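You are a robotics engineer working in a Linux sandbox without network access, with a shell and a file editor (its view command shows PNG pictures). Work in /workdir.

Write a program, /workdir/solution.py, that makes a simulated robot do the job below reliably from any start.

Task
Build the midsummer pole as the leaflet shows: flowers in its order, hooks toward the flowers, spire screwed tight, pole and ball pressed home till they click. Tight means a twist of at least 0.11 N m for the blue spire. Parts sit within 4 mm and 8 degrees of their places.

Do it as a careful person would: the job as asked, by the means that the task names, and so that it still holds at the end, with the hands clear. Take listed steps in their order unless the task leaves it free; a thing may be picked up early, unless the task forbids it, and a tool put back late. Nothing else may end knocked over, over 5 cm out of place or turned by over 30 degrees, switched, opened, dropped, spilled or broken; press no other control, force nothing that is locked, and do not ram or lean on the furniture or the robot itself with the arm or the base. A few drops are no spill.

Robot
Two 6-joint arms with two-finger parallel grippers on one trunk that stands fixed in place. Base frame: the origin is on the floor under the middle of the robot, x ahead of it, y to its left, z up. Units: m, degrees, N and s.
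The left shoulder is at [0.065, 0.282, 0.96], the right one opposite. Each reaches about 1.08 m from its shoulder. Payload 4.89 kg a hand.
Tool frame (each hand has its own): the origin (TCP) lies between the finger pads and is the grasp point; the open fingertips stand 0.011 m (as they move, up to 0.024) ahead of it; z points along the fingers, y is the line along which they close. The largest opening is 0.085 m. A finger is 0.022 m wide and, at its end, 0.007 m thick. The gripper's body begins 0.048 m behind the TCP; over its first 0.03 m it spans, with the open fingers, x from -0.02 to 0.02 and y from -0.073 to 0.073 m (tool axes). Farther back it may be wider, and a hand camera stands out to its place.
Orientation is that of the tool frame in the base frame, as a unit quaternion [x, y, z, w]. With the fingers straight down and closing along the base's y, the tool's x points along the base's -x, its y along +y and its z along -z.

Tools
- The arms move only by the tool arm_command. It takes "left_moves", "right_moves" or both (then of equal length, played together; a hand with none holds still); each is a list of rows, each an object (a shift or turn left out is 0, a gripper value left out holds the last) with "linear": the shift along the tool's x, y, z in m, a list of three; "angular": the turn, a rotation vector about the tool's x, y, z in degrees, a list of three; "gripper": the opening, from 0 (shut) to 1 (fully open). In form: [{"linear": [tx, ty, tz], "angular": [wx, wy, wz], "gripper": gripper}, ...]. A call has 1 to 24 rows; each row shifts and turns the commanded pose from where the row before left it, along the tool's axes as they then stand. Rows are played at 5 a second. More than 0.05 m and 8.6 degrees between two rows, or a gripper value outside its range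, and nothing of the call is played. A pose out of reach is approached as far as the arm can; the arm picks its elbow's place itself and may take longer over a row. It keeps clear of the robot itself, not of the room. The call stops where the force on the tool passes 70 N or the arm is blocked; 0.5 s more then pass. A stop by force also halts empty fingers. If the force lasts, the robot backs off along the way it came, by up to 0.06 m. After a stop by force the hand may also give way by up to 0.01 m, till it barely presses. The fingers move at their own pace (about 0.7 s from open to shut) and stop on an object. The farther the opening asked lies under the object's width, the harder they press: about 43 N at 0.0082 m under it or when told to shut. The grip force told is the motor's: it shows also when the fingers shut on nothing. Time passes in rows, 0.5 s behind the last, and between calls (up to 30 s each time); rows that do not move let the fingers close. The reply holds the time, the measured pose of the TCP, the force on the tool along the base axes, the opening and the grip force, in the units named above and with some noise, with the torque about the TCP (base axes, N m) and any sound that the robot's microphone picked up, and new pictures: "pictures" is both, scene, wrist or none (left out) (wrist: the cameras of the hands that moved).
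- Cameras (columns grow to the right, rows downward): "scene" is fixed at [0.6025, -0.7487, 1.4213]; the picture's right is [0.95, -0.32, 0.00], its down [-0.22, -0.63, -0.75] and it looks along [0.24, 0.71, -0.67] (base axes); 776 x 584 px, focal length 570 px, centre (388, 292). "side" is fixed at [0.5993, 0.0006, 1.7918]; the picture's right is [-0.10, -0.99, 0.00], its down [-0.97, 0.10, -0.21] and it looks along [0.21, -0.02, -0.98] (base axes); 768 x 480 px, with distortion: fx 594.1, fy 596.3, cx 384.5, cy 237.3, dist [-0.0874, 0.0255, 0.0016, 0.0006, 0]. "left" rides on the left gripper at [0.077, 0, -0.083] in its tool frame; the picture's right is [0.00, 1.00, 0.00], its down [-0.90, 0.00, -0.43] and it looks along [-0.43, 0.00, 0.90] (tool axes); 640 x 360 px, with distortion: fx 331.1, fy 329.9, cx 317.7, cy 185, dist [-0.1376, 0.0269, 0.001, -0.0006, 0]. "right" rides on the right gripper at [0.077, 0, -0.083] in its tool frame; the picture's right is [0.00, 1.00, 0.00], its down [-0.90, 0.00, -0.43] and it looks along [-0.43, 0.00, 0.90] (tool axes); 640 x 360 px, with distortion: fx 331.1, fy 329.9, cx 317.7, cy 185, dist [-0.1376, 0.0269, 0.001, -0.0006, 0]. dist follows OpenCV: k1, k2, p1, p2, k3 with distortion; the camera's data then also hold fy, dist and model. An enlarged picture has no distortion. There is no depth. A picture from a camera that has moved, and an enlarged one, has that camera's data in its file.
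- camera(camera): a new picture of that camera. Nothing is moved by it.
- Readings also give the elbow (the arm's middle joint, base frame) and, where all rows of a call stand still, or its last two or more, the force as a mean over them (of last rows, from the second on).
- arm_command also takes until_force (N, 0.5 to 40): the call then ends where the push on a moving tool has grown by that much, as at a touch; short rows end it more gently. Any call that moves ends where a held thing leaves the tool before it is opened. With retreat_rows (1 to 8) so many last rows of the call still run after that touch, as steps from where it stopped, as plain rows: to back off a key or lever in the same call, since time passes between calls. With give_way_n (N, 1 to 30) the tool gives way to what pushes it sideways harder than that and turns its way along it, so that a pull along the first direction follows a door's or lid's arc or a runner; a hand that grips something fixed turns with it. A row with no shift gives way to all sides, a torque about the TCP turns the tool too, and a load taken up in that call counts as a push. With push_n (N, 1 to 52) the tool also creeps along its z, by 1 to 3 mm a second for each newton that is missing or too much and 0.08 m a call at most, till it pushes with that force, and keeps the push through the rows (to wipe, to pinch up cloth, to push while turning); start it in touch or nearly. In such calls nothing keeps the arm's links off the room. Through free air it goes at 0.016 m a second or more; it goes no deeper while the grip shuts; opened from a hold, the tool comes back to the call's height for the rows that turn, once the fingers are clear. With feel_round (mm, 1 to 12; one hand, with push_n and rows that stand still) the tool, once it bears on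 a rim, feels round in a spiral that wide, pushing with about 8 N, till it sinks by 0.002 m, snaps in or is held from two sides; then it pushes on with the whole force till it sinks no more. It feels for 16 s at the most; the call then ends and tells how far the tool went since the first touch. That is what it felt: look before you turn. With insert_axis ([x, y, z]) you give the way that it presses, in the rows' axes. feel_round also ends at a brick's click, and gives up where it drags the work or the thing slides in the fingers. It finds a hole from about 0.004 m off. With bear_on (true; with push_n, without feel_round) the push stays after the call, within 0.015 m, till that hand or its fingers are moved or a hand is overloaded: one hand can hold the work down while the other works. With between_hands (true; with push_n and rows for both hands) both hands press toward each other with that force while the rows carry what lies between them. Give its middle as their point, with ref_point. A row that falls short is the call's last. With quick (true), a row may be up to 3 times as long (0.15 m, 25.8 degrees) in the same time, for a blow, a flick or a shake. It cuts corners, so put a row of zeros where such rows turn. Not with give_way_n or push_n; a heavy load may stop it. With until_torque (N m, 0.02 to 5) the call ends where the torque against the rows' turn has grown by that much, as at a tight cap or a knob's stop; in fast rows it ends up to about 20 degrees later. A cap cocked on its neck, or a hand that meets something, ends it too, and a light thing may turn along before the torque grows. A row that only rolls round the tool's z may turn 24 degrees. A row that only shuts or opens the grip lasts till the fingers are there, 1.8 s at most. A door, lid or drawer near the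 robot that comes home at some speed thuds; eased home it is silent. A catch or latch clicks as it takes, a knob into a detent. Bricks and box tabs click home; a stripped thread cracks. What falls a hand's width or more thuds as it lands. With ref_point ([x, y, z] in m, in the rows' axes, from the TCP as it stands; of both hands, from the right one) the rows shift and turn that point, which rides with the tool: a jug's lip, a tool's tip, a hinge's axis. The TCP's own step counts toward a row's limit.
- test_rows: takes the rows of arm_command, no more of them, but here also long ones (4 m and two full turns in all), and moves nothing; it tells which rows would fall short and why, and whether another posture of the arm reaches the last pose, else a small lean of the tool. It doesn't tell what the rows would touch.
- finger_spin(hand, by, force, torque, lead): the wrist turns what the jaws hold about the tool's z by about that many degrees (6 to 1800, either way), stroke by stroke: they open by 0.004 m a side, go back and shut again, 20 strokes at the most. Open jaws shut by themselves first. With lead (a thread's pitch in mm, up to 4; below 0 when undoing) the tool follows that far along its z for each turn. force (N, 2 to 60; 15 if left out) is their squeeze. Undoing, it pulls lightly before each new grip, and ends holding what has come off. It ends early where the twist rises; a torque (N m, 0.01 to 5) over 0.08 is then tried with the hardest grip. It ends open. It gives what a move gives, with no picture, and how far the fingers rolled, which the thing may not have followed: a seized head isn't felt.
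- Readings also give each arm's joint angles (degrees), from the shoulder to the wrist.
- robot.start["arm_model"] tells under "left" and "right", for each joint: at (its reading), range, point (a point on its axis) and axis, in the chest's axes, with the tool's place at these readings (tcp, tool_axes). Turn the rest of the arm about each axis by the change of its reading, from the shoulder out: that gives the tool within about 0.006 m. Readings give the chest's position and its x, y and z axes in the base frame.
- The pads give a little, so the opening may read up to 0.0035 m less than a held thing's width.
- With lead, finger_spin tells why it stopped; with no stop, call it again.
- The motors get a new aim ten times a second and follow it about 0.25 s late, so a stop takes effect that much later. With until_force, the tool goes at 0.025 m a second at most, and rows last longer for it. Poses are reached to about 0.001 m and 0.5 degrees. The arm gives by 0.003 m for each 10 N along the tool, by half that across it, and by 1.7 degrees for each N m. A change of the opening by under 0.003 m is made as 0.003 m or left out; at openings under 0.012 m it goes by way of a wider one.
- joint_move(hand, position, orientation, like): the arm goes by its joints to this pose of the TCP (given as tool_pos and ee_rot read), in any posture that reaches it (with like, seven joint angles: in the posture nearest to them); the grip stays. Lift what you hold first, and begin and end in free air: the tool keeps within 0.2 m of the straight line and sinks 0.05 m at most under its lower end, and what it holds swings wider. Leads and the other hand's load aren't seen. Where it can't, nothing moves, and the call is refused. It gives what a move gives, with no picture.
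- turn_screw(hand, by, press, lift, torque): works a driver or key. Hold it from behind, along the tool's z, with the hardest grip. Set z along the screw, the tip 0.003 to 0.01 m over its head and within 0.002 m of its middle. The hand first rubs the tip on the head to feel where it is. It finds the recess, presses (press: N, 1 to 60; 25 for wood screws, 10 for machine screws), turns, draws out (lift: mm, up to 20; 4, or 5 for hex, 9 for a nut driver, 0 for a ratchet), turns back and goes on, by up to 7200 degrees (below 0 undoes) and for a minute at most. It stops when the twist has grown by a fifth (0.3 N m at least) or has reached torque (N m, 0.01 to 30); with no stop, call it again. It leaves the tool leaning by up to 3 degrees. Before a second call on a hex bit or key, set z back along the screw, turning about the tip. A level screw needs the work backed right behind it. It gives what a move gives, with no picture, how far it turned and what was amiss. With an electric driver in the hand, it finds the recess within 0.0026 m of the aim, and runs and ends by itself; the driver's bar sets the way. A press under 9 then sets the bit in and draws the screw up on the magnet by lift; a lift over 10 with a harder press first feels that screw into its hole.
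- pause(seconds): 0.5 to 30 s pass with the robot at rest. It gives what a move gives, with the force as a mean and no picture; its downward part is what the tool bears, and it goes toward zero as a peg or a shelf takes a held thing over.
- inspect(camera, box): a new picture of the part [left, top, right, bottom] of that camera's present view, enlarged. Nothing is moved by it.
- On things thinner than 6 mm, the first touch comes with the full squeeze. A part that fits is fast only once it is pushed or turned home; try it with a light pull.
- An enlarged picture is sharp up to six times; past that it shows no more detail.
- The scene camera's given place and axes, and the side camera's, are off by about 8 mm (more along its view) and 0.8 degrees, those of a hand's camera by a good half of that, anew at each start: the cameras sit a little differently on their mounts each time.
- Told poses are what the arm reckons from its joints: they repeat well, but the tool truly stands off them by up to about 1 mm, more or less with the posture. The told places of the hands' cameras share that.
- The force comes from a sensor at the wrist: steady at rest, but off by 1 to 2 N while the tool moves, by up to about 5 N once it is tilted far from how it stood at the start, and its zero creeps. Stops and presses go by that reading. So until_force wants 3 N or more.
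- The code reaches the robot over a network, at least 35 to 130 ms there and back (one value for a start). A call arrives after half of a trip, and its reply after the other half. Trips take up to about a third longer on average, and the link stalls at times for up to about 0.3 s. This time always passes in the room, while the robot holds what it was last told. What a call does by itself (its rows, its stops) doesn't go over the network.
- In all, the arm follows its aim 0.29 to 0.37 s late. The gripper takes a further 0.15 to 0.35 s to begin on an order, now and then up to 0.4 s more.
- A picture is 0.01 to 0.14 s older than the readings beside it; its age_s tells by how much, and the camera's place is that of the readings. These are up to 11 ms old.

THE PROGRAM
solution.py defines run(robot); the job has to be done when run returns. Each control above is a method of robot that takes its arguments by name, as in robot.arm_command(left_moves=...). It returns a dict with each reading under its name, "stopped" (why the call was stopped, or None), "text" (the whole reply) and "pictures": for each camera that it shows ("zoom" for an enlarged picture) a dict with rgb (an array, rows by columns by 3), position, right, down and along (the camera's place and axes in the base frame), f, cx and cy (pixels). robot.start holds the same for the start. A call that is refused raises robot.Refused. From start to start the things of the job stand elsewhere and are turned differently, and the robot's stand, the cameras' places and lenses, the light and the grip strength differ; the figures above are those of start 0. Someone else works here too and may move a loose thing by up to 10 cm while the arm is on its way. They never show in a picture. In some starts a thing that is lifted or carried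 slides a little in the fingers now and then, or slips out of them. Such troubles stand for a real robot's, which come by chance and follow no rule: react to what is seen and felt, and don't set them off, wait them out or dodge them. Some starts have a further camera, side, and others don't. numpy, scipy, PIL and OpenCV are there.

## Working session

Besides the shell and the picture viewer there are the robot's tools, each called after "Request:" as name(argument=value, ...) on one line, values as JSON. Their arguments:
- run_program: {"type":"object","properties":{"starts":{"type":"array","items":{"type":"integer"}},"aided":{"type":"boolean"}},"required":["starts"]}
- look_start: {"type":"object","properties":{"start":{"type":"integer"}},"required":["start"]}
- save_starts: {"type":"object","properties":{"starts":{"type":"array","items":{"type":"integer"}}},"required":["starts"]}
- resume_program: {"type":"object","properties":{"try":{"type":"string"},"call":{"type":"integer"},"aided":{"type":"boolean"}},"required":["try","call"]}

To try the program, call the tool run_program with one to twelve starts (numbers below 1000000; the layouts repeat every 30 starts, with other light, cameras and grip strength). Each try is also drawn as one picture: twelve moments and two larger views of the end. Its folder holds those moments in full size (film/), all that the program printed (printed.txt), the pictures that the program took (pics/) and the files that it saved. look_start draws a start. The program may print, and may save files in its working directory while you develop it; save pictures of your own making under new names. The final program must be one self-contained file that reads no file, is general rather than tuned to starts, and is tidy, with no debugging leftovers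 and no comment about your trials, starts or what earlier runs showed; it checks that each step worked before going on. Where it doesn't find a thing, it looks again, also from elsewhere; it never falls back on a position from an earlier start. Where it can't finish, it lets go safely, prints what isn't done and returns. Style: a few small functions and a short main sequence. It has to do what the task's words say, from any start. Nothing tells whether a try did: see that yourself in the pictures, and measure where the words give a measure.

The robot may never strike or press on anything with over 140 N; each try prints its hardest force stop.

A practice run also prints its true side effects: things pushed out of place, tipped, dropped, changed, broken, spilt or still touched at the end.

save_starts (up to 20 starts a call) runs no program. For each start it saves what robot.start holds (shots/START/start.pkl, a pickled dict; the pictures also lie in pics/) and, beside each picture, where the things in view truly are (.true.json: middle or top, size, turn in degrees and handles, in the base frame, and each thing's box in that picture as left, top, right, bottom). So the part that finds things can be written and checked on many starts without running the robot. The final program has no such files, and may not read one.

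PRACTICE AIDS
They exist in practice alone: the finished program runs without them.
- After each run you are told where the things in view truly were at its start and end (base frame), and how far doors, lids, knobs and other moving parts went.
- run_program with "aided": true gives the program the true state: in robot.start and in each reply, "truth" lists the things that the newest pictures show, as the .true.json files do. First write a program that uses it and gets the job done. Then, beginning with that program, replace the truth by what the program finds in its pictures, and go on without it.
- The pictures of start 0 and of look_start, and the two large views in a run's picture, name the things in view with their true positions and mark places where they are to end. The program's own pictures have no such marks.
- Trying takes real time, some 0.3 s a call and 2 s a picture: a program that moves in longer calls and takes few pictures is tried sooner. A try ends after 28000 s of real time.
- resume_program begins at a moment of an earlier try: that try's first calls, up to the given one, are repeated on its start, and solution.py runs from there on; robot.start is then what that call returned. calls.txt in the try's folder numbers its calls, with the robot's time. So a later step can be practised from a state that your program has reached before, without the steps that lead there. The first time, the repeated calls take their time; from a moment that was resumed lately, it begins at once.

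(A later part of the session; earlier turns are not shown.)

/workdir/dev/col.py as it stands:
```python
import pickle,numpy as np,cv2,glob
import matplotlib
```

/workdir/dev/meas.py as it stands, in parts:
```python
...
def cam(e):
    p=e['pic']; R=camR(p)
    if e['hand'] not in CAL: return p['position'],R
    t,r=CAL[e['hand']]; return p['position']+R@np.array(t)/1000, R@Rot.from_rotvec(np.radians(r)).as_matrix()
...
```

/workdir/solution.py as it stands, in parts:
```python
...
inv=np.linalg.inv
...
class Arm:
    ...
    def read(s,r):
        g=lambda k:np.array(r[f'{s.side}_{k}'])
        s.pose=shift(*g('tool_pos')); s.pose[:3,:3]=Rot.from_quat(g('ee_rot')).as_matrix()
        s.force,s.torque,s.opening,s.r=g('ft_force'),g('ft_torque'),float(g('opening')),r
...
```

View /workdir/dev/m1.png

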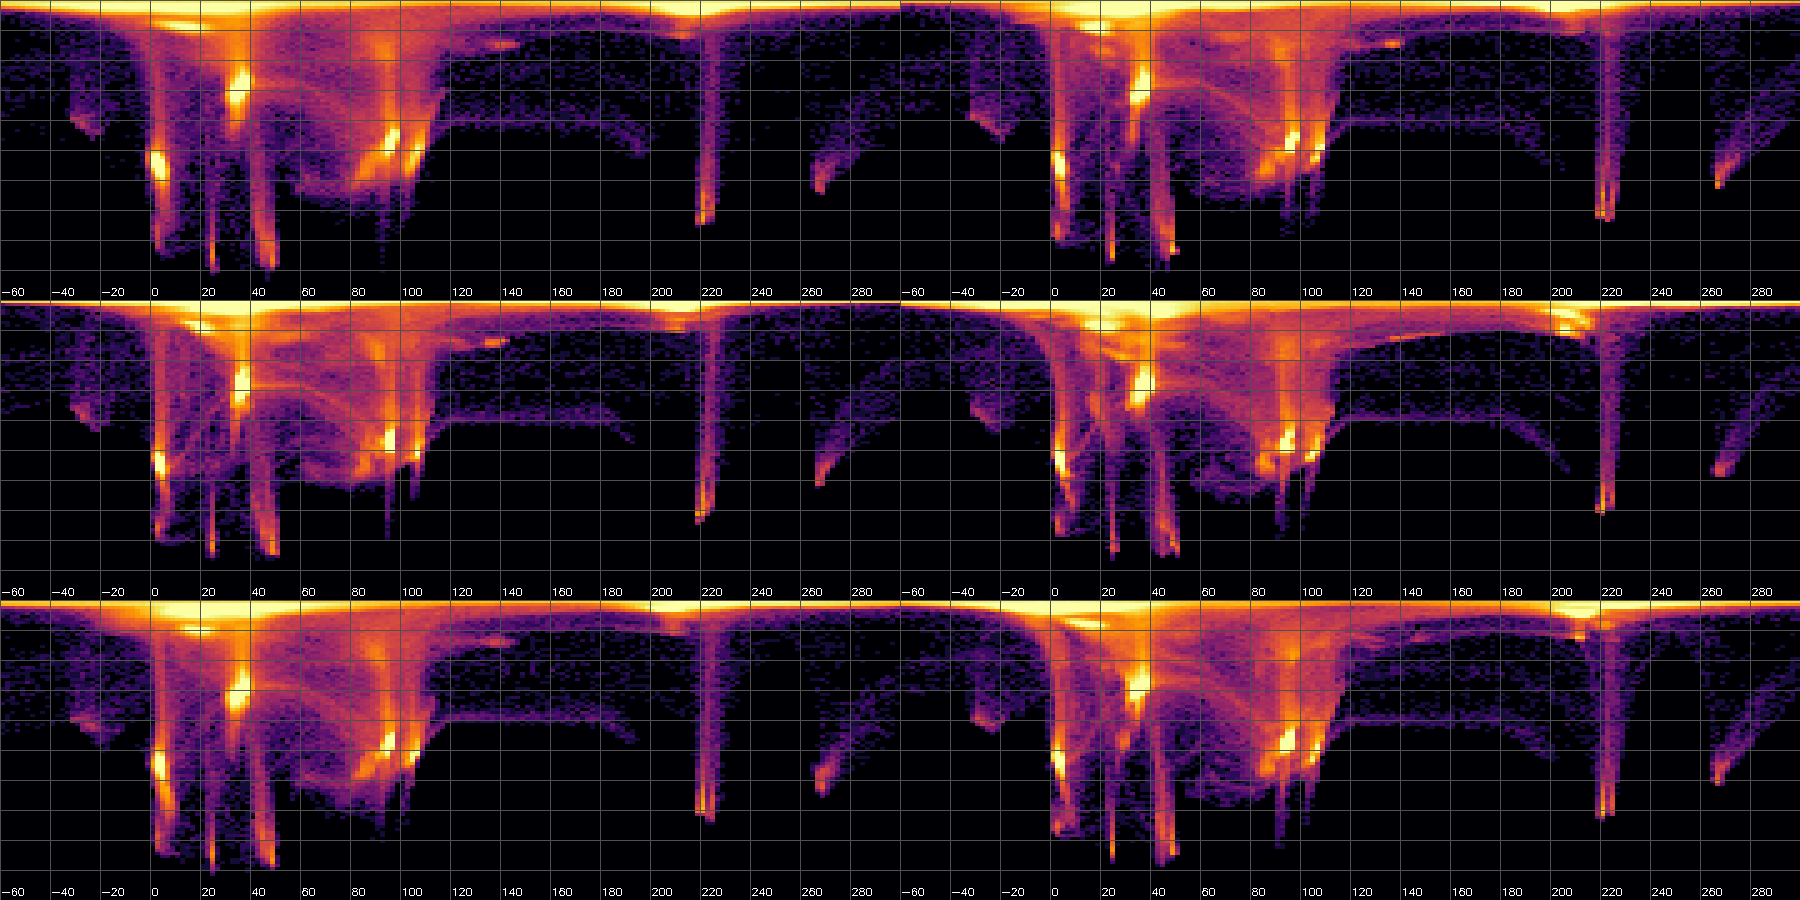

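```bash
cd /workdir; rm dev/col.py
mkdir -p dev/src; cat > dev/src/a_geometry.py <<'E'
"""Builds the midsummer pole kit with two arms.

Poses are 4 x 4 matrices in the base frame. A part's own frame has its origin in the middle of
its underside, z up and x away from the robot. Parts are located by fitting their outlines to
the pictures of the hand cameras.
"""
from functools import cached_property

import cv2
import numpy as np
from numpy.linalg import inv, norm
from scipy.optimize import least_squares
from scipy.spatial.transform import Rotation

MM = 0.001


# ---------------------------------------------------------------- geometry

def shift(x=0.0, y=0.0, z=0.0):
    pose = np.eye(4)
    pose[:3, 3] = x, y, z
    return pose


def turn(axes, *degrees):
    pose = np.eye(4)
    pose[:3, :3] = Rotation.from_euler(axes, np.squeeze(degrees), degrees=True).as_matrix()
    return pose


def nudge(six):
    """The pose given by a shift and a rotation vector."""
    pose = shift(*six[:3])
    pose[:3, :3] = Rotation.from_rotvec(six[3:]).as_matrix()
    return pose


def as_six(pose):
    return np.r_[pose[:3, 3], Rotation.from_matrix(pose[:3, :3]).as_rotvec()]


def apply(pose, points):
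    return np.asarray(points) @ pose[:3, :3].T + pose[:3, 3]


def yaw_of(pose):
    return np.degrees(np.arctan2(-pose[0, 1], pose[1, 1]))


def aim(azimuth, tilt, roll=0):
    """Tool orientation: fingers tilted from straight down toward the azimuth."""
    return turn('ZYZ', azimuth, 180 - tilt, roll)

E
cat > dev/src/b_shapes.py <<'E'

# ---------------------------------------------------------------- the kit (sizes in mm)

def block(xs, ys, zs):
    return np.array([(x, y, z) for x in xs for y in ys for z in zs]) * MM


def lathe(*rings, at=(0, 0), sides=24):
    """Points on rings (radius, height) about an upright axis."""
    angles = np.arange(sides) * 2 * np.pi / sides
    return np.array([(at[0] + r * np.cos(a), at[1] + r * np.sin(a), z)
                     for r, z in rings for a in angles]) * MM


def flower_shape(colour):
    petals = [(colour, lathe((4.6, 46), (4.6, 56), at=(8.4 * np.sin(a), 8.4 * np.cos(a)), sides=12))
              for a in np.radians(range(0, 360, 60))]
    return petals + [('wood', lathe((4, 0), (4, 46)))]


def bar_shape(half, hook):
    hooks = [('wood', block(xs, (y - 2.5, y + 2.5), zs))
             for y in (hook, -hook) for xs, zs in (((-37, -11), (3, 8)), ((-41, -37), (3, 13)))]
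    return [('green', block((-11, 11), (-half, half), (0, 14)))] + hooks


def wreath_shape(radius):
    rings = [(radius - 5 + 5 * np.cos(a), 5 * np.sin(a)) for a in np.radians(range(-90, 91, 30))]
    return [('green', apply(shift(z=radius * MM) @ turn('y', 90), lathe(*rings)))]


FLOWER_HOLES = [(-66, 37 * k) for k in range(3, -4, -1)]
BIRCH_HOLES = [(20, 105), (20, -105)]
FOOT = ([('green', block((-88, 48), (-135, 135), (-18, 0))), ('hole', block((-7.4, 7.4), (-7.4, 7.4), (0,)))]
        + [('hole', lathe((4.4, 0), at=hole)) for hole in FLOWER_HOLES + BIRCH_HOLES])
BIRCH = [('green', lathe((6, 44), (13, 50), (16.5, 60), (16.5, 72), (12, 88), (3, 100))), ('pale', lathe((4, 0), (4, 44)))]
POLE = [('green', lathe((12, 18), (12, 162))), ('wood', block((-7, 7), (-7, 7), (0, 18))),
        ('wood', block((-5, 5), (-5, 5), (162, 231)))]
SLEEVE = [('green', lathe((12, 0), (12, 46)))]
SPIRE = [('blue', lathe((14, 0), (14, 16), (7.5, 35))), ('wood', lathe((3.5, 35), (3.5, 45)))]
BALL = [('yellow', lathe(*[(13 * np.sin(a), 15 - 13 * np.cos(a)) for a in np.radians(range(45, 181, 15))])),
        ('yellow', lathe((9, 0), (9, 5)))]

E
cat > dev/src/c_vision.py <<'E'

# ---------------------------------------------------------------- seeing

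# hue from, hue to, saturation from, saturation to, least brightness (the table's being 1)
COLOURS = {
    'green': (62, 150, .27, 1, .04), 'wood': (22, 52, .15, .55, .2), 'blue': (205, 240, .38, 1, .04),
    'purple': (252, 300, .3, 1, .04), 'pink': (312, 352, .2, 1, .2), 'red': (-8, 12, .64, 1, .15),
    'orange': (15, 32, .62, 1, .15), 'yellow': (36, 58, .57, 1, .1), 'white': (0, 360, 0, .12, 1.1),
    'pale': (0, 360, 0, .25, .25),
}


class View:
    """One picture, with the pose of the camera that took it."""

    def __init__(self, picture, pose, grey, distance):
        self.pose, self.f = pose, picture['f']
        self.centre = np.array([picture['cx'], picture['cy']])
        self.pixel = distance / self.f
        rgb = cv2.GaussianBlur(picture['rgb'].astype(np.float32), (0, 0), 0.8) / np.float32(grey)
        self.hue, self.saturation, self.brightness = cv2.split(cv2.cvtColor(rgb, cv2.COLOR_RGB2HSV))
        self.masks = {'gripper': np.float32((self.brightness < .45) & (self.saturation < .25))}

    def mask(self, colour):
        if colour not in self.masks:
            if colour == 'hole':
                size = int(min(24 * MM / self.pixel, 200)) | 1
                around = cv2.morphologyEx(self.brightness, cv2.MORPH_CLOSE, np.ones((size, size)))
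                inside = (self.brightness < .8 * around) & (self.mask('green') + self.mask('gripper') > 0)
            else:
                first, last, dull, vivid, dark = COLOURS[colour]
                inside = (((self.hue - first) % 360 <= last - first) & (self.brightness >= dark)
                          & (self.saturation >= dull) & (self.saturation <= vivid))
            self.masks[colour] = np.float32(inside)
        return self.masks[colour]

    def sample(self, colour, pixels, outside=0):
        pixels = np.float32(pixels)
        return cv2.remap(self.mask(colour), pixels[..., 0], pixels[..., 1], cv2.INTER_LINEAR,
                         borderValue=outside)

    def project(self, points, pose=np.eye(4)):
        seen = apply(inv(self.pose) @ pose, points)
        return seen[..., :2] / np.maximum(seen[..., 2:], .02) * self.f + self.centre

    def on_level(self, pixel, z):
        """Where a pixel's ray meets the level z."""
        ray = self.pose[:3, :3] @ np.r_[(pixel - self.centre) / self.f, 1]
        return self.pose[:3, 3] + ray * (z - self.pose[2, 3]) / min(ray[2], -1e-3)


def outline(shape, pose, view):
    """The shape's outline in a view, by colour: points in the shape's frame, and outward normals."""
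    cover = np.zeros(view.hue.shape, np.uint8)
    rims = {}
    for colour, cloud in shape:
        pixels = view.project(cloud, pose)
        ring = cv2.convexHull(np.float32(pixels), returnPoints=False)[:, 0]
        ring = np.r_[ring, ring[0]]
        sides = np.diff(pixels[ring], axis=0)
        way = np.r_[0, np.cumsum(norm(sides, axis=1))]
        marks = np.linspace(0, way[-1], int(np.clip(way[-1] * view.pixel / (1.5 * MM), 16, 200)), False)
        along = sides[np.searchsorted(way, marks, 'right') - 1]
        points = np.stack([np.interp(marks, way, cloud[ring, k]) for k in range(3)], 1)
        normals = along[:, ::-1] * (1, -1) / norm(along, axis=1)[:, None]
        rims.setdefault(colour, []).append(np.c_[points, normals])
        if colour != 'hole':
            cv2.fillConvexPoly(cover, np.int32(pixels[ring] * 16), 1, shift=4)
    for colour, rim in rims.items():
        points, normals = np.hsplit(np.vstack(rim), [3])
        beyond = np.rint(view.project(points, pose) + 2 * normals).astype(int)
        keep = ((beyond >= 4) & (beyond < np.array(cover.shape[::-1]) - 4)).all(1)
        if colour != 'hole':
            keep[keep] = cover[beyond[keep, 1], beyond[keep, 0]] == 0
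        if keep.any():
            yield colour, points[keep], normals[keep]


def edges(shape, pose, view, span):
    """Looks across the outline, up to span (m) either way, for the edge of the right colour.

    Gives the outline's points, their normals, the pixels of the edges, and the number of
    points that the gripper does not hide.
    """
    found, looked = [np.zeros((0, 7))], 0
    step = max(span / view.pixel / 8, .5)
    across = np.arange(-11.5, 12)[:, None] * step
    for colour, points, normals in outline(shape, pose, view):
        pixels = view.project(points, pose)
        lines = pixels[:, None] + across * normals[:, None]
        total = np.c_[np.zeros(len(lines)), np.cumsum(view.sample(colour, lines), 1)]
        drop = (2 * total[:, 3:-3] - total[:, :-6] - total[:, 6:]) / 3
        best = np.argmax(drop - .02 * np.abs(np.arange(-9, 10)), 1)
        rows = np.arange(len(best))
        offset = (best - 12 + total[rows, best + 6] - total[rows, best]) * step
        hidden = view.sample('gripper', lines, outside=1) > .5
        sharp = drop[rows, best] > .7
        if colour != 'hole':
            sharp &= ~hidden[rows, best + 5]
            looked -= np.sum(hidden[:, 13] & ~sharp)
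        looked += len(rows)
        found.append(np.c_[points, normals, pixels + offset[:, None] * normals][sharp])
    return *np.hsplit(np.vstack(found), [3, 5]), looked


def misses(pose, view, points, normals, pixels):
    """How far (m) the outline stands off the edges, and how that changes with the pose."""
    local = inv(view.pose) @ pose
    seen = apply(local, points)
    flat = seen[:, :2] / seen[:, 2:]
    miss = np.sum((flat - (pixels - view.centre) / view.f) * normals, 1) * seen[:, 2]
    slope = np.c_[normals, -np.sum(normals * flat, 1)] @ local[:3, :3]
    return miss, np.c_[slope, np.cross(points, slope)]


def fit(shape, guess, views, freedom, spans=(8, 8, 5, 3, 2, 1.2, 1.2)):
    """Moves the shape onto its edges in the views; gives the pose and the share of the outline that matches.

    freedom tells how far it may stray from the guess along and about its own axes (mm, degrees).
    """
    stiffness = 1 / np.maximum(np.r_[np.multiply(freedom[:3], MM), np.radians(freedom[3:])], 1e-6) ** 2
    pose, share = guess, 0
    for span in np.multiply(spans, MM):
        found = [(view, edges(shape, pose, view, span)) for view in views]
        for _ in range(2):
            miss, slope = map(np.concatenate, zip(*[misses(pose, view, *seen[:3]) for view, seen in found]))
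            weight = 1 / (1 + (3 * miss / span) ** 2) ** 2 / MM ** 2
            pull = slope.T @ (weight * miss) + stiffness * as_six(inv(guess) @ pose)
            pose = pose @ nudge(-np.linalg.solve(slope.T * weight @ slope + np.diag(stiffness), pull))
        near = max(.8 * MM, min(view.pixel for view in views))
        share = np.sum(np.abs(miss) < near) / max(sum(seen[3] for _, seen in found), 20)
    return pose, share

E
cat > dev/tv.py <<'E'
import pickle,glob,sys,time
src=''.join(open(f).read() for f in sorted(glob.glob('/workdir/dev/src/[a-y]_*.py')))
exec(src)
np.set_printoptions(precision=2,suppress=True,linewidth=200)
def undist(pic):
    if 'dist' not in pic: return pic
    K=np.array([[pic['f'],0,pic['cx']],[0,pic.get('fy',pic['f']),pic['cy']],[0,0,1.]]); K2=K.copy(); K2[1,1]=K2[0,0]
    q={k:v for k,v in pic.items() if k not in('dist','fy')}; q['rgb']=cv2.undistort(pic['rgb'],K,np.array(pic['dist'],float),None,K2); return q
def told(pic):
    T=shift(*pic['position']); T[:3,:3]=Rotation.from_matrix(np.array([pic['right'],pic['down'],pic['along']]).T).as_matrix(); return T
def grey_of(rgb):
    im=rgb.astype(np.float32); mx=im.max(2); return np.median(im[(1-im.min(2)/(mx+1)<.25)&(mx>70)],0)
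def draw(rgb,shape,pose,view,col=(255,0,255),span=None):
    im=rgb
    for c,p,n in outline(shape,pose,view):
        for u in view.project(p,pose): cv2.circle(im,tuple(np.int32(u*16).tolist()),8,col,-1,cv2.LINE_AA,4)
    return im
def mont(ims,cols,f='/workdir/dev/m1.png'):
    h=max(i.shape[0] for i in ims); w=max(i.shape[1] for i in ims); R=(len(ims)+cols-1)//cols
    o=np.zeros((R*h,cols*w,3),np.uint8)
    for k,i in enumerate(ims): o[k//cols*h:k//cols*h+i.shape[0],k%cols*w:k%cols*w+i.shape[1]]=i
    cv2.imwrite(f,o[...,::-1])
def calib(entries,F,grey):
    x=np.zeros(10); V=[View(undist(e['pic']),told(e['pic']),grey,.3) for e in entries]; T=[e['pose'] for e in entries]; C=[inv(t)@v.pose for t,v in zip(T,V)]
    def setup(x):
        for v,t,c in zip(V,T,C): v.pose=t@nudge(x[:6])@c
        return F@nudge(np.r_[x[6:9],0,0,x[9]])
    for span in (14,8,4,2,1.5):
        P=setup(x); found=[edges(FOOT,P,v,span*MM)[:3] for v in V]
        def res(x):
            P=setup(x); return np.concatenate([misses(P,v,*f)[0] for v,f in zip(V,found)])/MM
        s=least_squares(res,x,x_scale=.001,loss='cauchy',f_scale=span/4); x=s.x
    return nudge(x[:6]),setup(x),V,s.fun
E
cat > dev/t1.py <<'E'
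exec(open('/workdir/dev/tv.py').read())
ims=[]; CAL={}
for s in range(1,7):
    L=pickle.load(open(f'/workdir/runs/019_start{s}/log.pkl','rb'))
    t=[t for e in L for t in e['truth'] if t['name']=='pole foot'][0]; F=shift(*t['centre'][:2],.764)@turn('z',t['yaw']+90)@shift(.02)
    for h in('left','right'):
        g=grey_of([e for e in L if e['hand']==h and e['tag']=='over'][0]['pic']['rgb'])
        E=[e for e in L if e['hand']==h and e['tag']=='foot']; t0=time.time()
        M,P,V,r=calib(E,F,g); CAL[s,h]=(M,P,g)
        print(s,h,as_six(M)*1000,'foot err',(P-F)[:3,3]*1000,round(yaw_of(P)-yaw_of(F),2),'n',len(r),'mad',np.median(np.abs(r)).round(2),round(time.time()-t0,2))
        if s==3: ims+=[draw(undist(e['pic'])['rgb'],FOOT,P,v) for e,v in zip(E,V)]
pickle.dump(CAL,open('/workdir/dev/cal19.pkl','wb')); mont(ims,3)
E
python3 dev/t1.py
```

```text
1 left [ 0.14  0.53 -0.36 -0.58  0.77 -6.89] foot err [ 0.24  0.29 -0.81] 0.45 n 1117 mad 0.33 0.17
1 right [  6.96   1.86   4.58 -14.5   -2.27 -16.2 ] foot err [ 0.53  0.78 -2.02] 0.87 n 1051 mad 0.35 0.18
2 left [ 4.39  1.33 -7.61  2.17 -4.01 11.43] foot err [1.38 1.81 3.17] -0.3 n 1095 mad 0.31 0.16
2 right [-1.24 -3.53 -0.45 -6.11 -4.93 -5.26] foot err [ 0.87  0.82 -1.02] 0.38 n 1093 mad 0.3 0.14
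3 left [ 0.37  0.13  6.18  1.84 -5.96  8.91] foot err [-1.92 -1.   -1.85] -0.55 n 1138 mad 0.29 0.15
3 right [ 1.81 -1.74 -0.34  7.48 -4.68 -6.12] foot err [-1.06  1.41 -0.23] 0.56 n 1039 mad 0.3 0.15
4 left [ 3.27 -2.94 -3.06  2.62 -5.21 -2.32] foot err [-0.23 -0.2  -0.5 ] -0.29 n 1143 mad 0.3 0.15
4 right [ 2.51 -0.47 -1.28 -1.3  -5.11 -0.96] foot err [-1.4   0.96 -0.87] 0.02 n 1108 mad 0.3 0.15
5 left [-0.77  2.8  -0.41 -2.36 -1.98 -9.05] foot err [1.46 0.19 0.71] 0.37 n 1102 mad 0.33 0.16
5 right [ -0.44  -1.8    5.01  -5.08  -3.11 -14.45] foot err [ 1.36  0.62 -1.53] 0.35 n 1121 mad 0.31 0.15
6 left [-0.52 10.53  1.4   2.51  5.52  7.9 ] foot err [ 0.29  0.29 -0.24] -0.22 n 1142 mad 0.31 0.15
6 right [ 1.01  0.43 -5.45 -4.65 -0.61 -5.01] foot err [ 0.08  0.71 -1.08] 0.67 n 1061 mad 0.28 0.15
```

View /workdir/dev/m1.png

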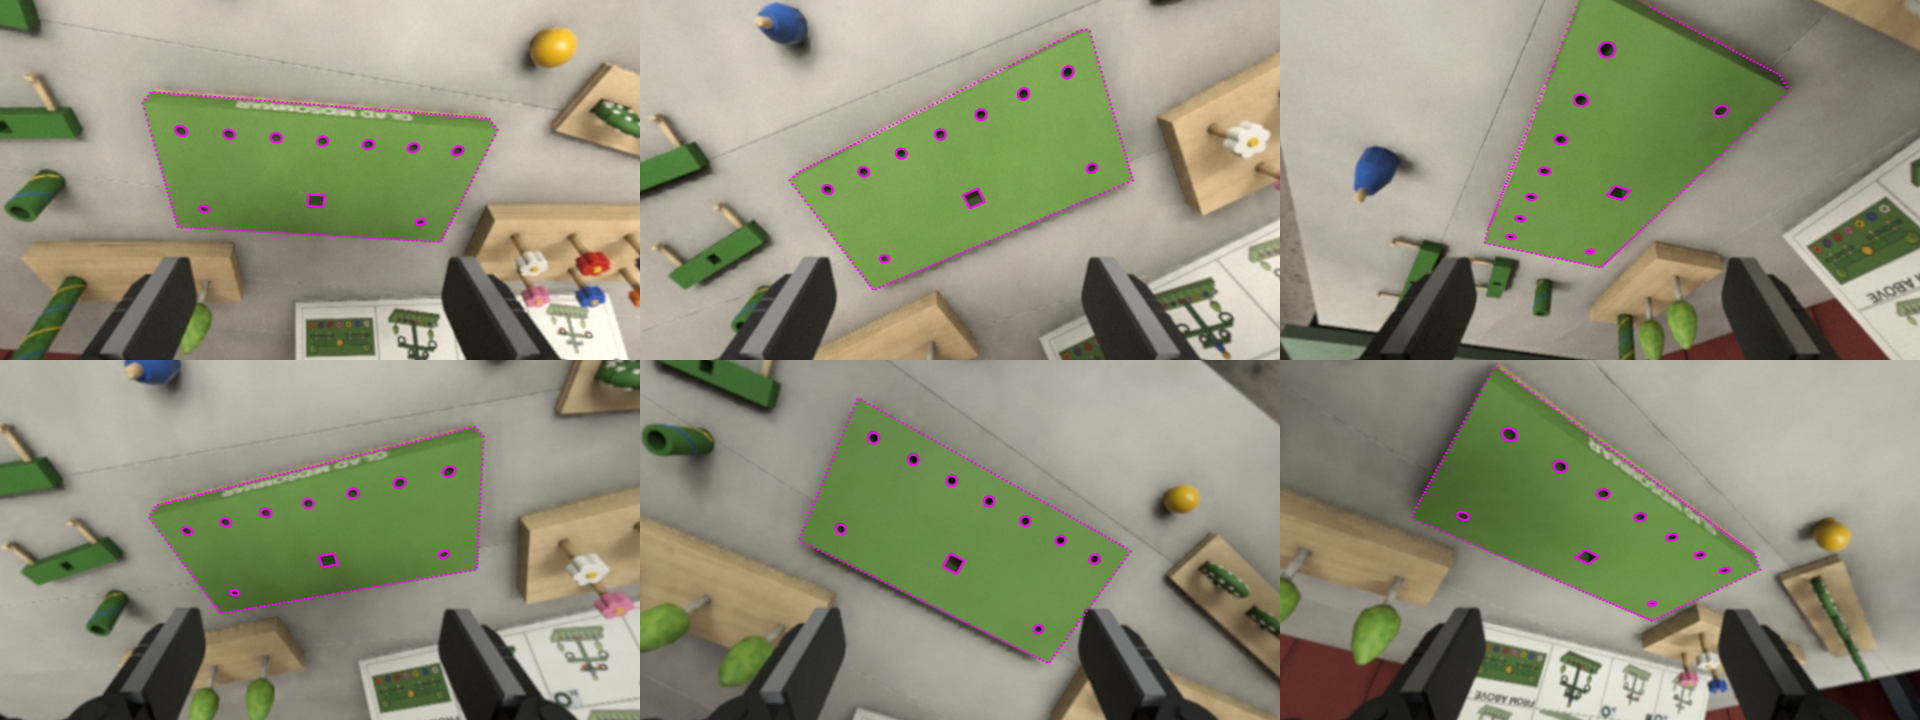

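```bash
cd /workdir; sed -i 's/nudge(np.r_\[x\[6:9\],0,0,x\[9\]\])/nudge(np.r_[x[6:8],0,0,0,x[9]])/' dev/tv.py; python3 dev/t1.py; cat > dev/t2.py <<'E'
exec(open('/workdir/dev/tv.py').read())
CAL=pickle.load(open('/workdir/dev/cal19.pkl','rb'))
def view(s,e,d=.25):
    M,P,g=CAL[s,e['hand']]; pic=undist(e['pic']); return View(pic,e['pose']@M@inv(e['pose'])@told(e['pic']),g,d),pic['rgb']
ims=[]
for s in range(1,7):
    L=pickle.load(open(f'/workdir/runs/019_start{s}/log.pkl','rb')); T=max((e['truth'] for e in L),key=len); T={(t['name'],t['centre'][1]):t for e in L for t in e['truth']}.values()
    V={e['tag']+e['hand']:view(s,e,.4 if e['tag']=='over' else .25) for e in L}
    for t in T:
        n=t['name']; P=lambda z,x=0:shift(*t['centre'][:2],z)@turn('z',t['yaw']+90)@shift(x)
        if 'flower' in n: sh,G,vs=flower_shape(n.split()[0]),P(.746),['overleft','flowersleft']
        elif 'wreath' in n: sh,G,vs=wreath_shape(25 if 'large' in n else 20.5),P(.746),['overleft','wreathsleft']
        elif 'crossbar' in n: sh,G,vs=bar_shape(*((104,92) if 'long' in n else (54,42))),P(.74,.015),['overright','barsright']
        elif 'sleeve' in n: sh,G,vs=SLEEVE,P(.74),['overright','barsright']
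        elif 'birch' in n: sh,G,vs=BIRCH,P(.746),['overright','birchright']
        else: continue
        o=''
        for k in vs:
            Q,sc=fit(sh,shift(.003,-.003)@G,[V[k][0]],(20,20,0,0,0,0 if sh in (SLEEVE,) or sh is BIRCH else 20)) if 0 else fit(sh,shift(.003,-.003)@G,[V[k][0]],(20,20,0,0,0,0 if sh is SLEEVE or sh is BIRCH else 20))
            o+=f' | {(Q-G)[:2,3]*1000} {yaw_of(Q)-yaw_of(G):5.1f} {sc:.2f}'
            draw(V[k][1],sh,Q,V[k][0])
        if s in(1,3,6): print(s,n.ljust(15),o)
    if s==3: ims=[V[k][1] for k in ['overleft','flowersleft','wreathsleft','overright','barsright','birchright']]
mont([cv2.resize(i,None,fx=1.5,fy=1.5) for i in ims],2)
E
python3 dev/t2.py
```

```text
1 left [-0.28  0.56 -1.2  -0.67  1.67 -7.65] foot err [0.34 0.34 0.  ] 0.49 n 1124 mad 0.34 0.19
1 right [  5.68   1.95   2.13 -14.74   1.54 -12.84] foot err [0.76 0.84 0.  ] 0.7 n 1051 mad 0.41 0.22
2 left [ 5.85  1.93 -4.4   4.55 -6.24 23.09] foot err [0.93 1.21 0.  ] -1.0 n 1092 mad 0.37 0.2
2 right [-1.93 -3.23 -1.72 -5.21 -2.86 -2.41] foot err [1.01 0.79 0.  ] 0.22 n 1093 mad 0.34 0.2
3 left [-0.56 -0.12  4.26  0.95 -4.01  2.08] foot err [-1.69 -0.72  0.  ] -0.15 n 1134 mad 0.35 0.17
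3 right [ 1.64 -1.78 -0.63  7.41 -4.08 -6.77] foot err [-1.04  1.46  0.  ] 0.6 n 1037 mad 0.31 0.17
4 left [ 3.   -2.95 -3.58  2.48 -4.7  -3.46] foot err [-0.15 -0.13  0.  ] -0.23 n 1148 mad 0.3 0.18
4 right [ 1.81 -0.42 -2.29 -1.3  -3.09  1.48] foot err [-1.23  0.92  0.  ] -0.11 n 1103 mad 0.31 0.18
5 left [-0.47  2.87  0.31 -1.97 -2.4  -7.19] foot err [1.38 0.07 0.  ] 0.27 n 1101 mad 0.33 0.18
5 right [-1.24 -1.18  3.25 -2.87 -0.82 -5.8 ] foot err [1.43 0.32 0.  ] -0.15 n 1127 mad 0.36 0.22
6 left [-0.65 10.56  1.15  2.56  5.75  7.48] foot err [0.34 0.31 0.  ] -0.2 n 1144 mad 0.32 0.18
6 right [ 0.14  0.58 -6.69 -4.38  1.66 -3.91] foot err [0.3 0.8 0. ] 0.62 n 1064 mad 0.33 0.18
1 long crossbar    | [1.78 0.  ]  -0.1 0.74 | [ 1.32 -0.3 ]  -0.2 0.73
1 large wreath     | [-1.06  0.05]  -0.3 0.63 | [ 1.19 -0.57]  -3.3 0.61
1 large wreath     | [-0.57 -0.14]   0.5 0.62 | [ 2.07 -0.8 ]  -4.5 0.57
1 short crossbar   | [2.09 0.85]  -0.7 0.66 | [1.38 0.14]  -1.6 0.46
1 small wreath     | [-0.64  0.03]   1.6 0.64 | [ 0.45 -0.01]  -0.5 0.67
1 small wreath     | [-0.42  0.25]  -0.3 0.57 | [0.93 0.15]  -0.7 0.70
1 pole sleeve      | [2.29 0.73]   0.0 0.57 | [2.18 0.73]  -0.0 0.64
1 white flower     | [1.19 0.52]  -5.1 0.44 | [ 3.75 -5.88]   4.3 0.35
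1 blue flower      | [0.69 0.36]   5.6 0.45 | [ 2.5  -2.15]   0.8 0.47
1 yellow flower    | [1.27 0.21]   1.0 0.62 | [ 1.8 -1.1]  -0.4 0.59
1 pink flower      | [1.77 0.61]  -0.5 0.47 | [ 2.64 -2.89]  -3.4 0.31
1 red flower       | [ 0.58 -0.25]   3.0 0.33 | [ 2.37 -1.86]   7.7 0.36
1 purple flower    | [0.56 0.68]  -3.6 0.44 | [ 2.16 -1.95]   1.6 0.51
1 orange flower    | [-0.48  1.11]   4.5 0.45 | [ 1.58 -0.32]   0.3 0.53
1 little birch     | [0.69 2.23]   0.0 0.68 | [-0.39  1.33]   0.0 0.60
3 long crossbar    | [1.32 1.76]   1.0 0.79 | [0.49 1.09]   1.0 0.57
3 large wreath     | [-1.02 -0.68]   0.1 0.60 | [ 1.1  -1.02]  -7.3 0.61
3 large wreath     | [-0.86 -0.5 ]  -0.9 0.64 | [ 2.33 -1.28]  -9.0 0.57
3 short crossbar   | [0.35 3.12]   2.1 0.67 | [-0.33  1.24]  -1.1 0.41
3 small wreath     | [-0.18 -0.92]  -2.1 0.68 | [-0.43 -1.1 ]  -2.4 0.58
3 small wreath     | [-0.79 -0.42]  -0.7 0.58 | [-1.07 -0.56]   1.9 0.57
3 pole sleeve      | [1.61 1.83]   0.0 0.39 | [2.92 2.7 ]   0.0 0.33
3 white flower     | [-0.38 -1.8 ]   2.6 0.48 | [ 0.06 -6.92]  -2.3 0.20
3 blue flower      | [ 0.16 -1.25]  -3.7 0.33 | [ 1.11 -3.29]  -2.2 0.36
3 yellow flower    | [ 0.35 -0.52]  -4.4 0.52 | [-0.1  -1.34]   0.0 0.62
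3 pink flower      | [ 1.45 -1.79]   2.1 0.44 | [ 0.65 -5.12]  -1.1 0.40
3 red flower       | [-0.44 -2.28]   3.3 0.23 | [-0.1  -3.36]   6.6 0.26
3 purple flower    | [-0.72 -1.07]  -4.8 0.42 | [-0.22 -2.55]  -0.2 0.43
3 orange flower    | [-1.01 -1.46]  -3.4 0.33 | [ 0.31 -1.98]  -1.1 0.47
3 little birch     | [-1.02  4.11]  -0.0 0.64 | [2.17 5.15]   0.0 0.44
6 long crossbar    | [1.71 1.08]   0.8 0.85 | [1.27 0.29]   0.8 0.72
6 large wreath     | [1.22 1.12]  -1.1 0.66 | [3.07 1.14]  -6.1 0.60
6 large wreath     | [0.41 0.32]  -1.6 0.60 | [1.91 0.47]  -5.3 0.59
6 short crossbar   | [1.61 1.89]   0.8 0.79 | [1.4  0.87]   0.7 0.62
6 small wreath     | [-0.56  0.74]   0.2 0.56 | [-0.44  0.78]  -1.8 0.66
6 small wreath     | [-0.5   1.68]  -0.4 0.60 | [-0.36  1.51]   0.4 0.64
6 pole sleeve      | [2.11 0.87]  -0.0 0.60 | [2.34 0.55]  -0.0 0.66
6 white flower     | [ 0.81 -0.78]   2.3 0.57 | [ 0.11 -3.09]   4.8 0.31
6 blue flower      | [ 2.92 -1.27]   1.2 0.53 | [ 2.23 -2.48]  -2.6 0.46
6 yellow flower    | [1.77 0.06]  -1.7 0.62 | [ 1.36 -0.11]   0.3 0.61
6 pink flower      | [ 1.84 -1.12]  -1.2 0.54 | [ 1.66 -4.12]  -3.3 0.34
6 red flower       | [ 0.98 -0.96]   2.9 0.35 | [ 1.55 -1.13]   7.6 0.33
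6 purple flower    | [1.63 0.42]  -5.7 0.47 | [ 1.28 -0.98]   0.8 0.50
6 orange flower    | [ 0.97 -1.89]  -1.7 0.38 | [ 1.82 -1.2 ]  -0.6 0.55
6 little birch     | [1.27 1.61]  -0.0 0.67 | [0.94 0.37]  -0.0 0.58
```

View /workdir/dev/m1.png

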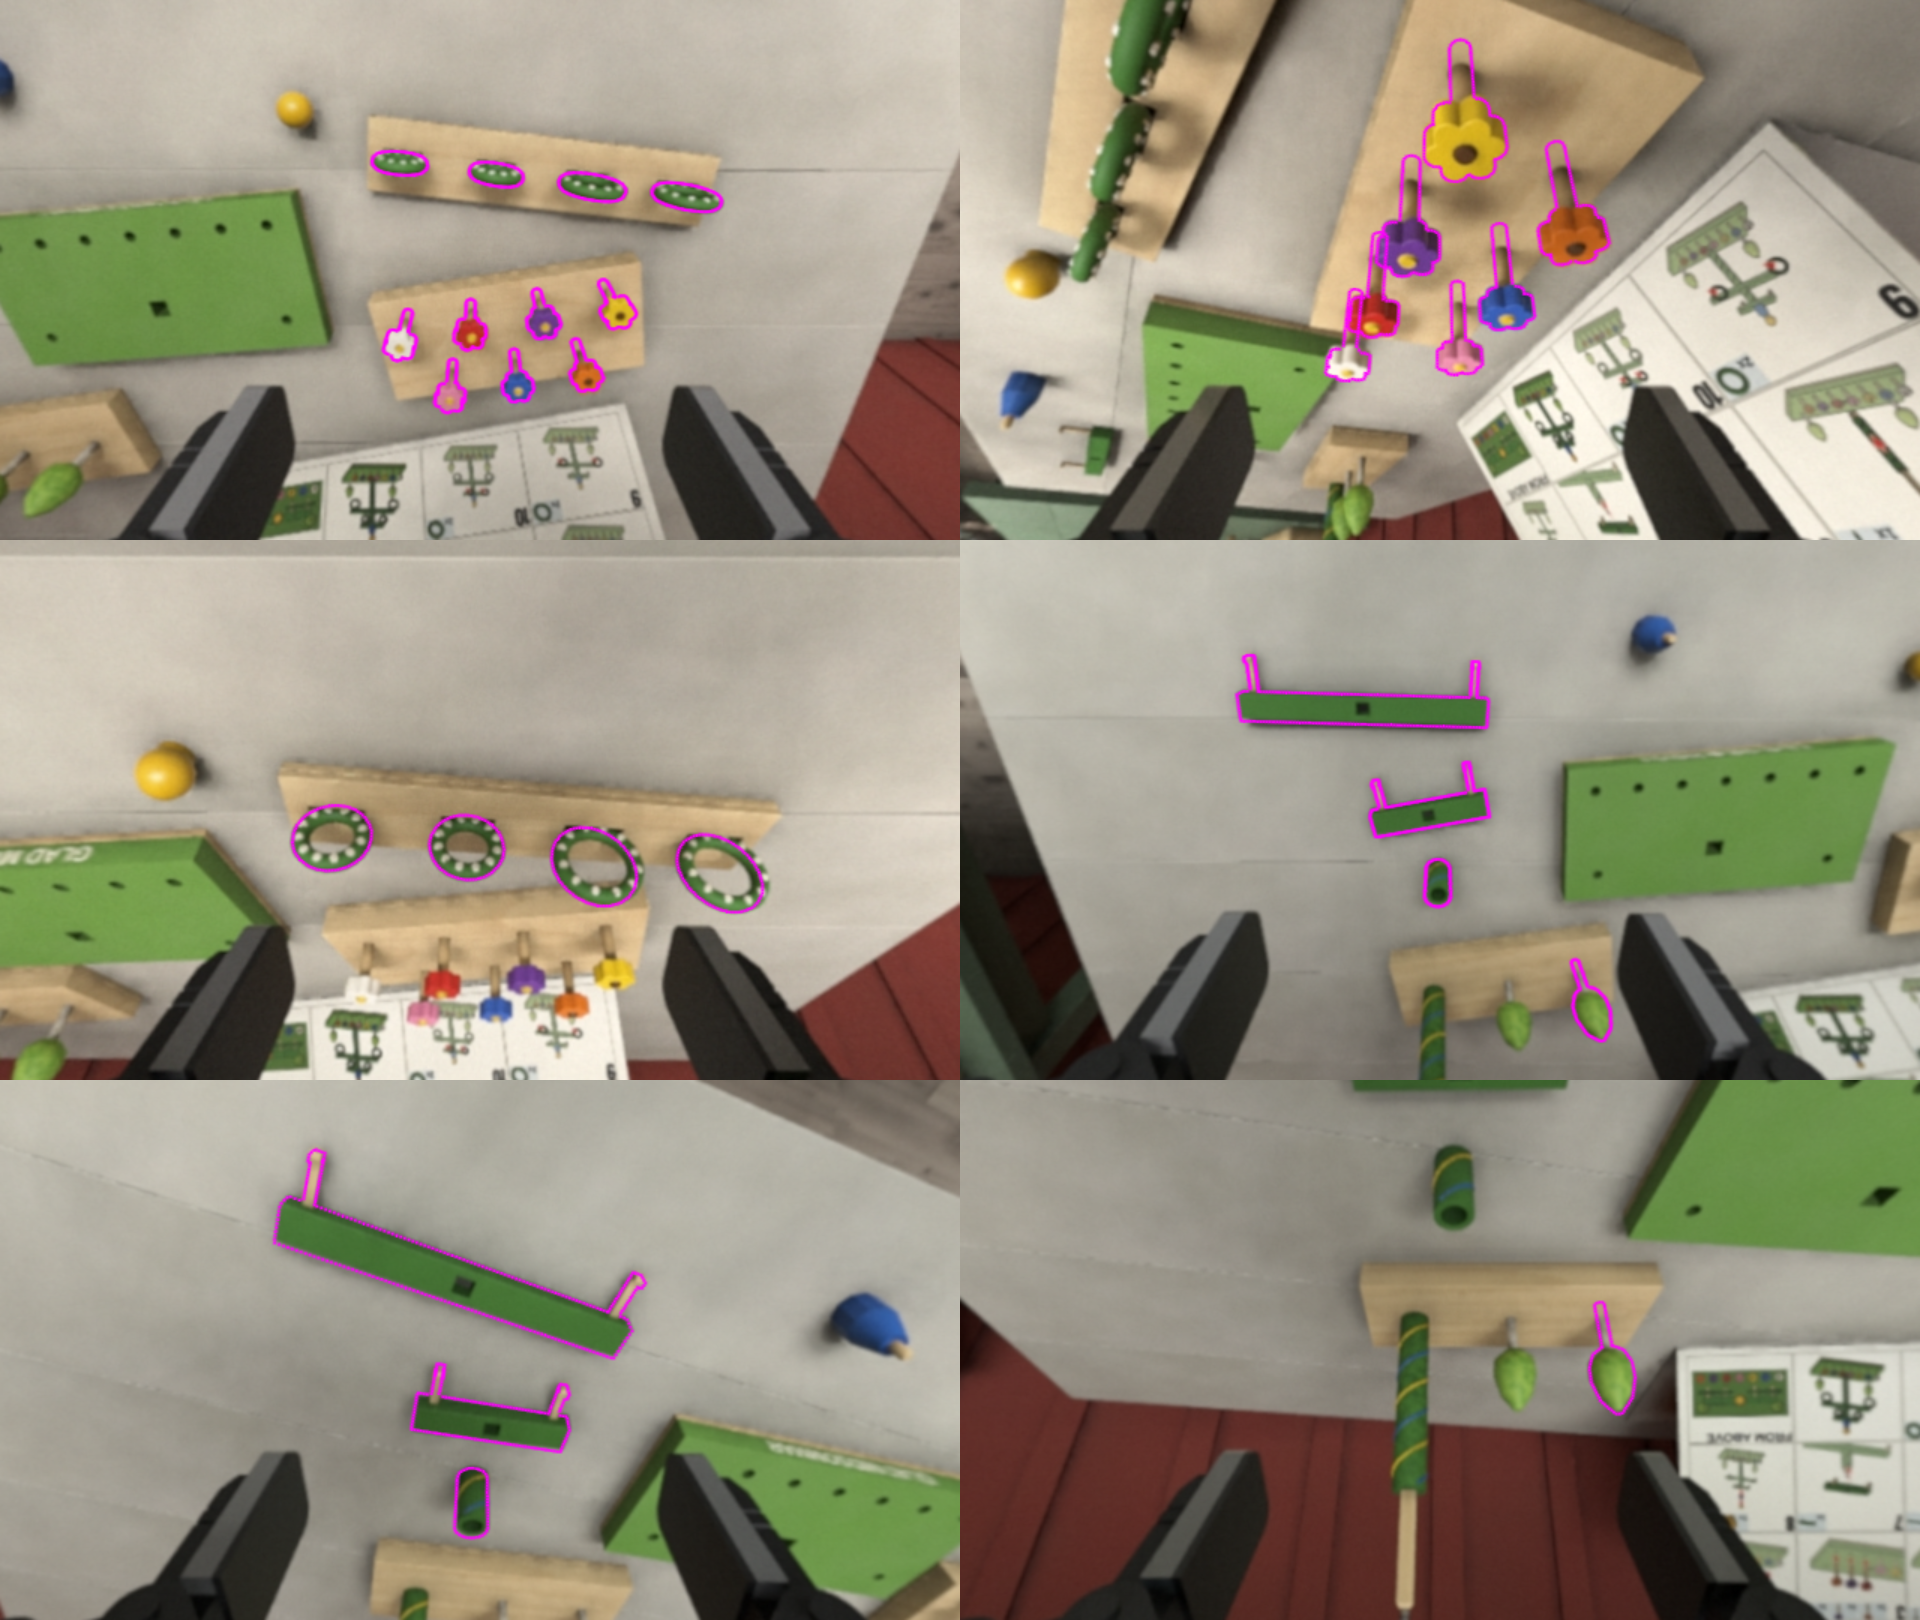

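```bash
cd /workdir; cat > dev/t3.py <<'E'
exec(open('/workdir/dev/tv.py').read())
import os
L=pickle.load(open('/workdir/runs/005_start0/log.pkl','rb')) if os.path.exists('/workdir/runs/005_start0/log.pkl') else None
g={h:grey_of(cv2.imread(f'/workdir/start0/pics/000_{h}.png')[...,::-1]) for h in('left','right')}; print(g)
for r in ('006','007','008','009','010','011','012'):
    f=f'/workdir/runs/{r}_start0/log.pkl'
    if os.path.exists(f): print(r,[(i,e['tag'],e['hand'][0]) for i,e in enumerate(pickle.load(open(f,'rb')))])
E
python3 dev/t3.py; cat dev/meas.py | head -40
```

```text
{'left': array([139., 133., 121.], dtype=float32), 'right': array([113., 108., 102.], dtype=float32)}
006 [(0, '', 'l'), (1, '', 'l'), (2, '', 'r'), (3, '', 'r'), (4, '', 'l'), (5, '', 'l'), (6, '', 'r'), (7, '', 'r'), (8, '', 'r'), (9, '', 'l'), (10, '', 'l'), (11, '', 'r'), (12, '', 'r'), (13, '', 'r'), (14, '', 'r')]
007 [(0, '', 'r'), (1, '', 'l')]
008 [(0, '', 'l'), (1, '', 'l'), (2, '', 'l'), (3, '', 'l')]
009 [(0, '', 'l'), (1, '', 'l'), (2, '', 'l'), (3, '', 'r'), (4, '', 'r'), (5, '', 'r'), (6, '', 'r'), (7, '', 'l'), (8, '', 'r')]
010 [(0, '', 'r'), (1, '', 'l'), (2, '', 'r'), (3, '', 'r'), (4, '', 'l'), (5, '', 'r'), (6, '', 'r'), (7, '', 'r'), (8, '', 'l'), (9, '', 'r')]
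011 [(0, '', 'r'), (1, '', 'l'), (2, '', 'r'), (3, '', 'r'), (4, '', 'l'), (5, '', 'r'), (6, '', 'r'), (7, '', 'r'), (8, '', 'l'), (9, '', 'r'), (10, '', 'r'), (11, '', 'l')]
012 [(0, '', 'r'), (1, '', 'l'), (2, '', 'r'), (3, '', 'l'), (4, '', 'l'), (5, '', 'l'), (6, '', 'l')]
import sys; sys.path.insert(0,'/workdir/dev')
from cal0 import *
CAL={'left':([-.4,3.9,-.2],[-.28,.144,.027]),'right':([6.27,.35,-.68],[-.349,.095,.562])}
def cam(e):
    p=e['pic']; R=camR(p)
    if e['hand'] not in CAL: return p['position'],R
    t,r=CAL[e['hand']]; return p['position']+R@np.array(t)/1000, R@Rot.from_rotvec(np.radians(r)).as_matrix()
def ray(e,u,v):
    c,R=cam(e); return c,R@rays(e['pic'],[[u,v]])[0]
def onplane(e,u,v,p0,n):
    c,d=ray(e,u,v); return c+d*np.dot(np.array(p0)-c,n)/np.dot(d,n)
def onz(e,u,v,z): return onplane(e,u,v,[0,0,z],[0,0,1])
def onaxis(e,u,v,xy):
    c,_=cam(e); n=np.array([xy[0]-c[0],xy[1]-c[1],0]); n/=np.linalg.norm(n); P=onplane(e,u,v,[*xy,0],n)
    return round(np.dot(P[:2]-xy,[-n[1],n[0]])*1000,1),round(P[2]*1000,1)
def tri(*a):
    A=np.zeros((3,3));b=np.zeros(3)
    for e,u,v in a:
        c,d=ray(e,u,v); d=d/np.linalg.norm(d); M=np.eye(3)-np.outer(d,d); A+=M;b+=M@c
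    return np.linalg.solve(A,b)
```

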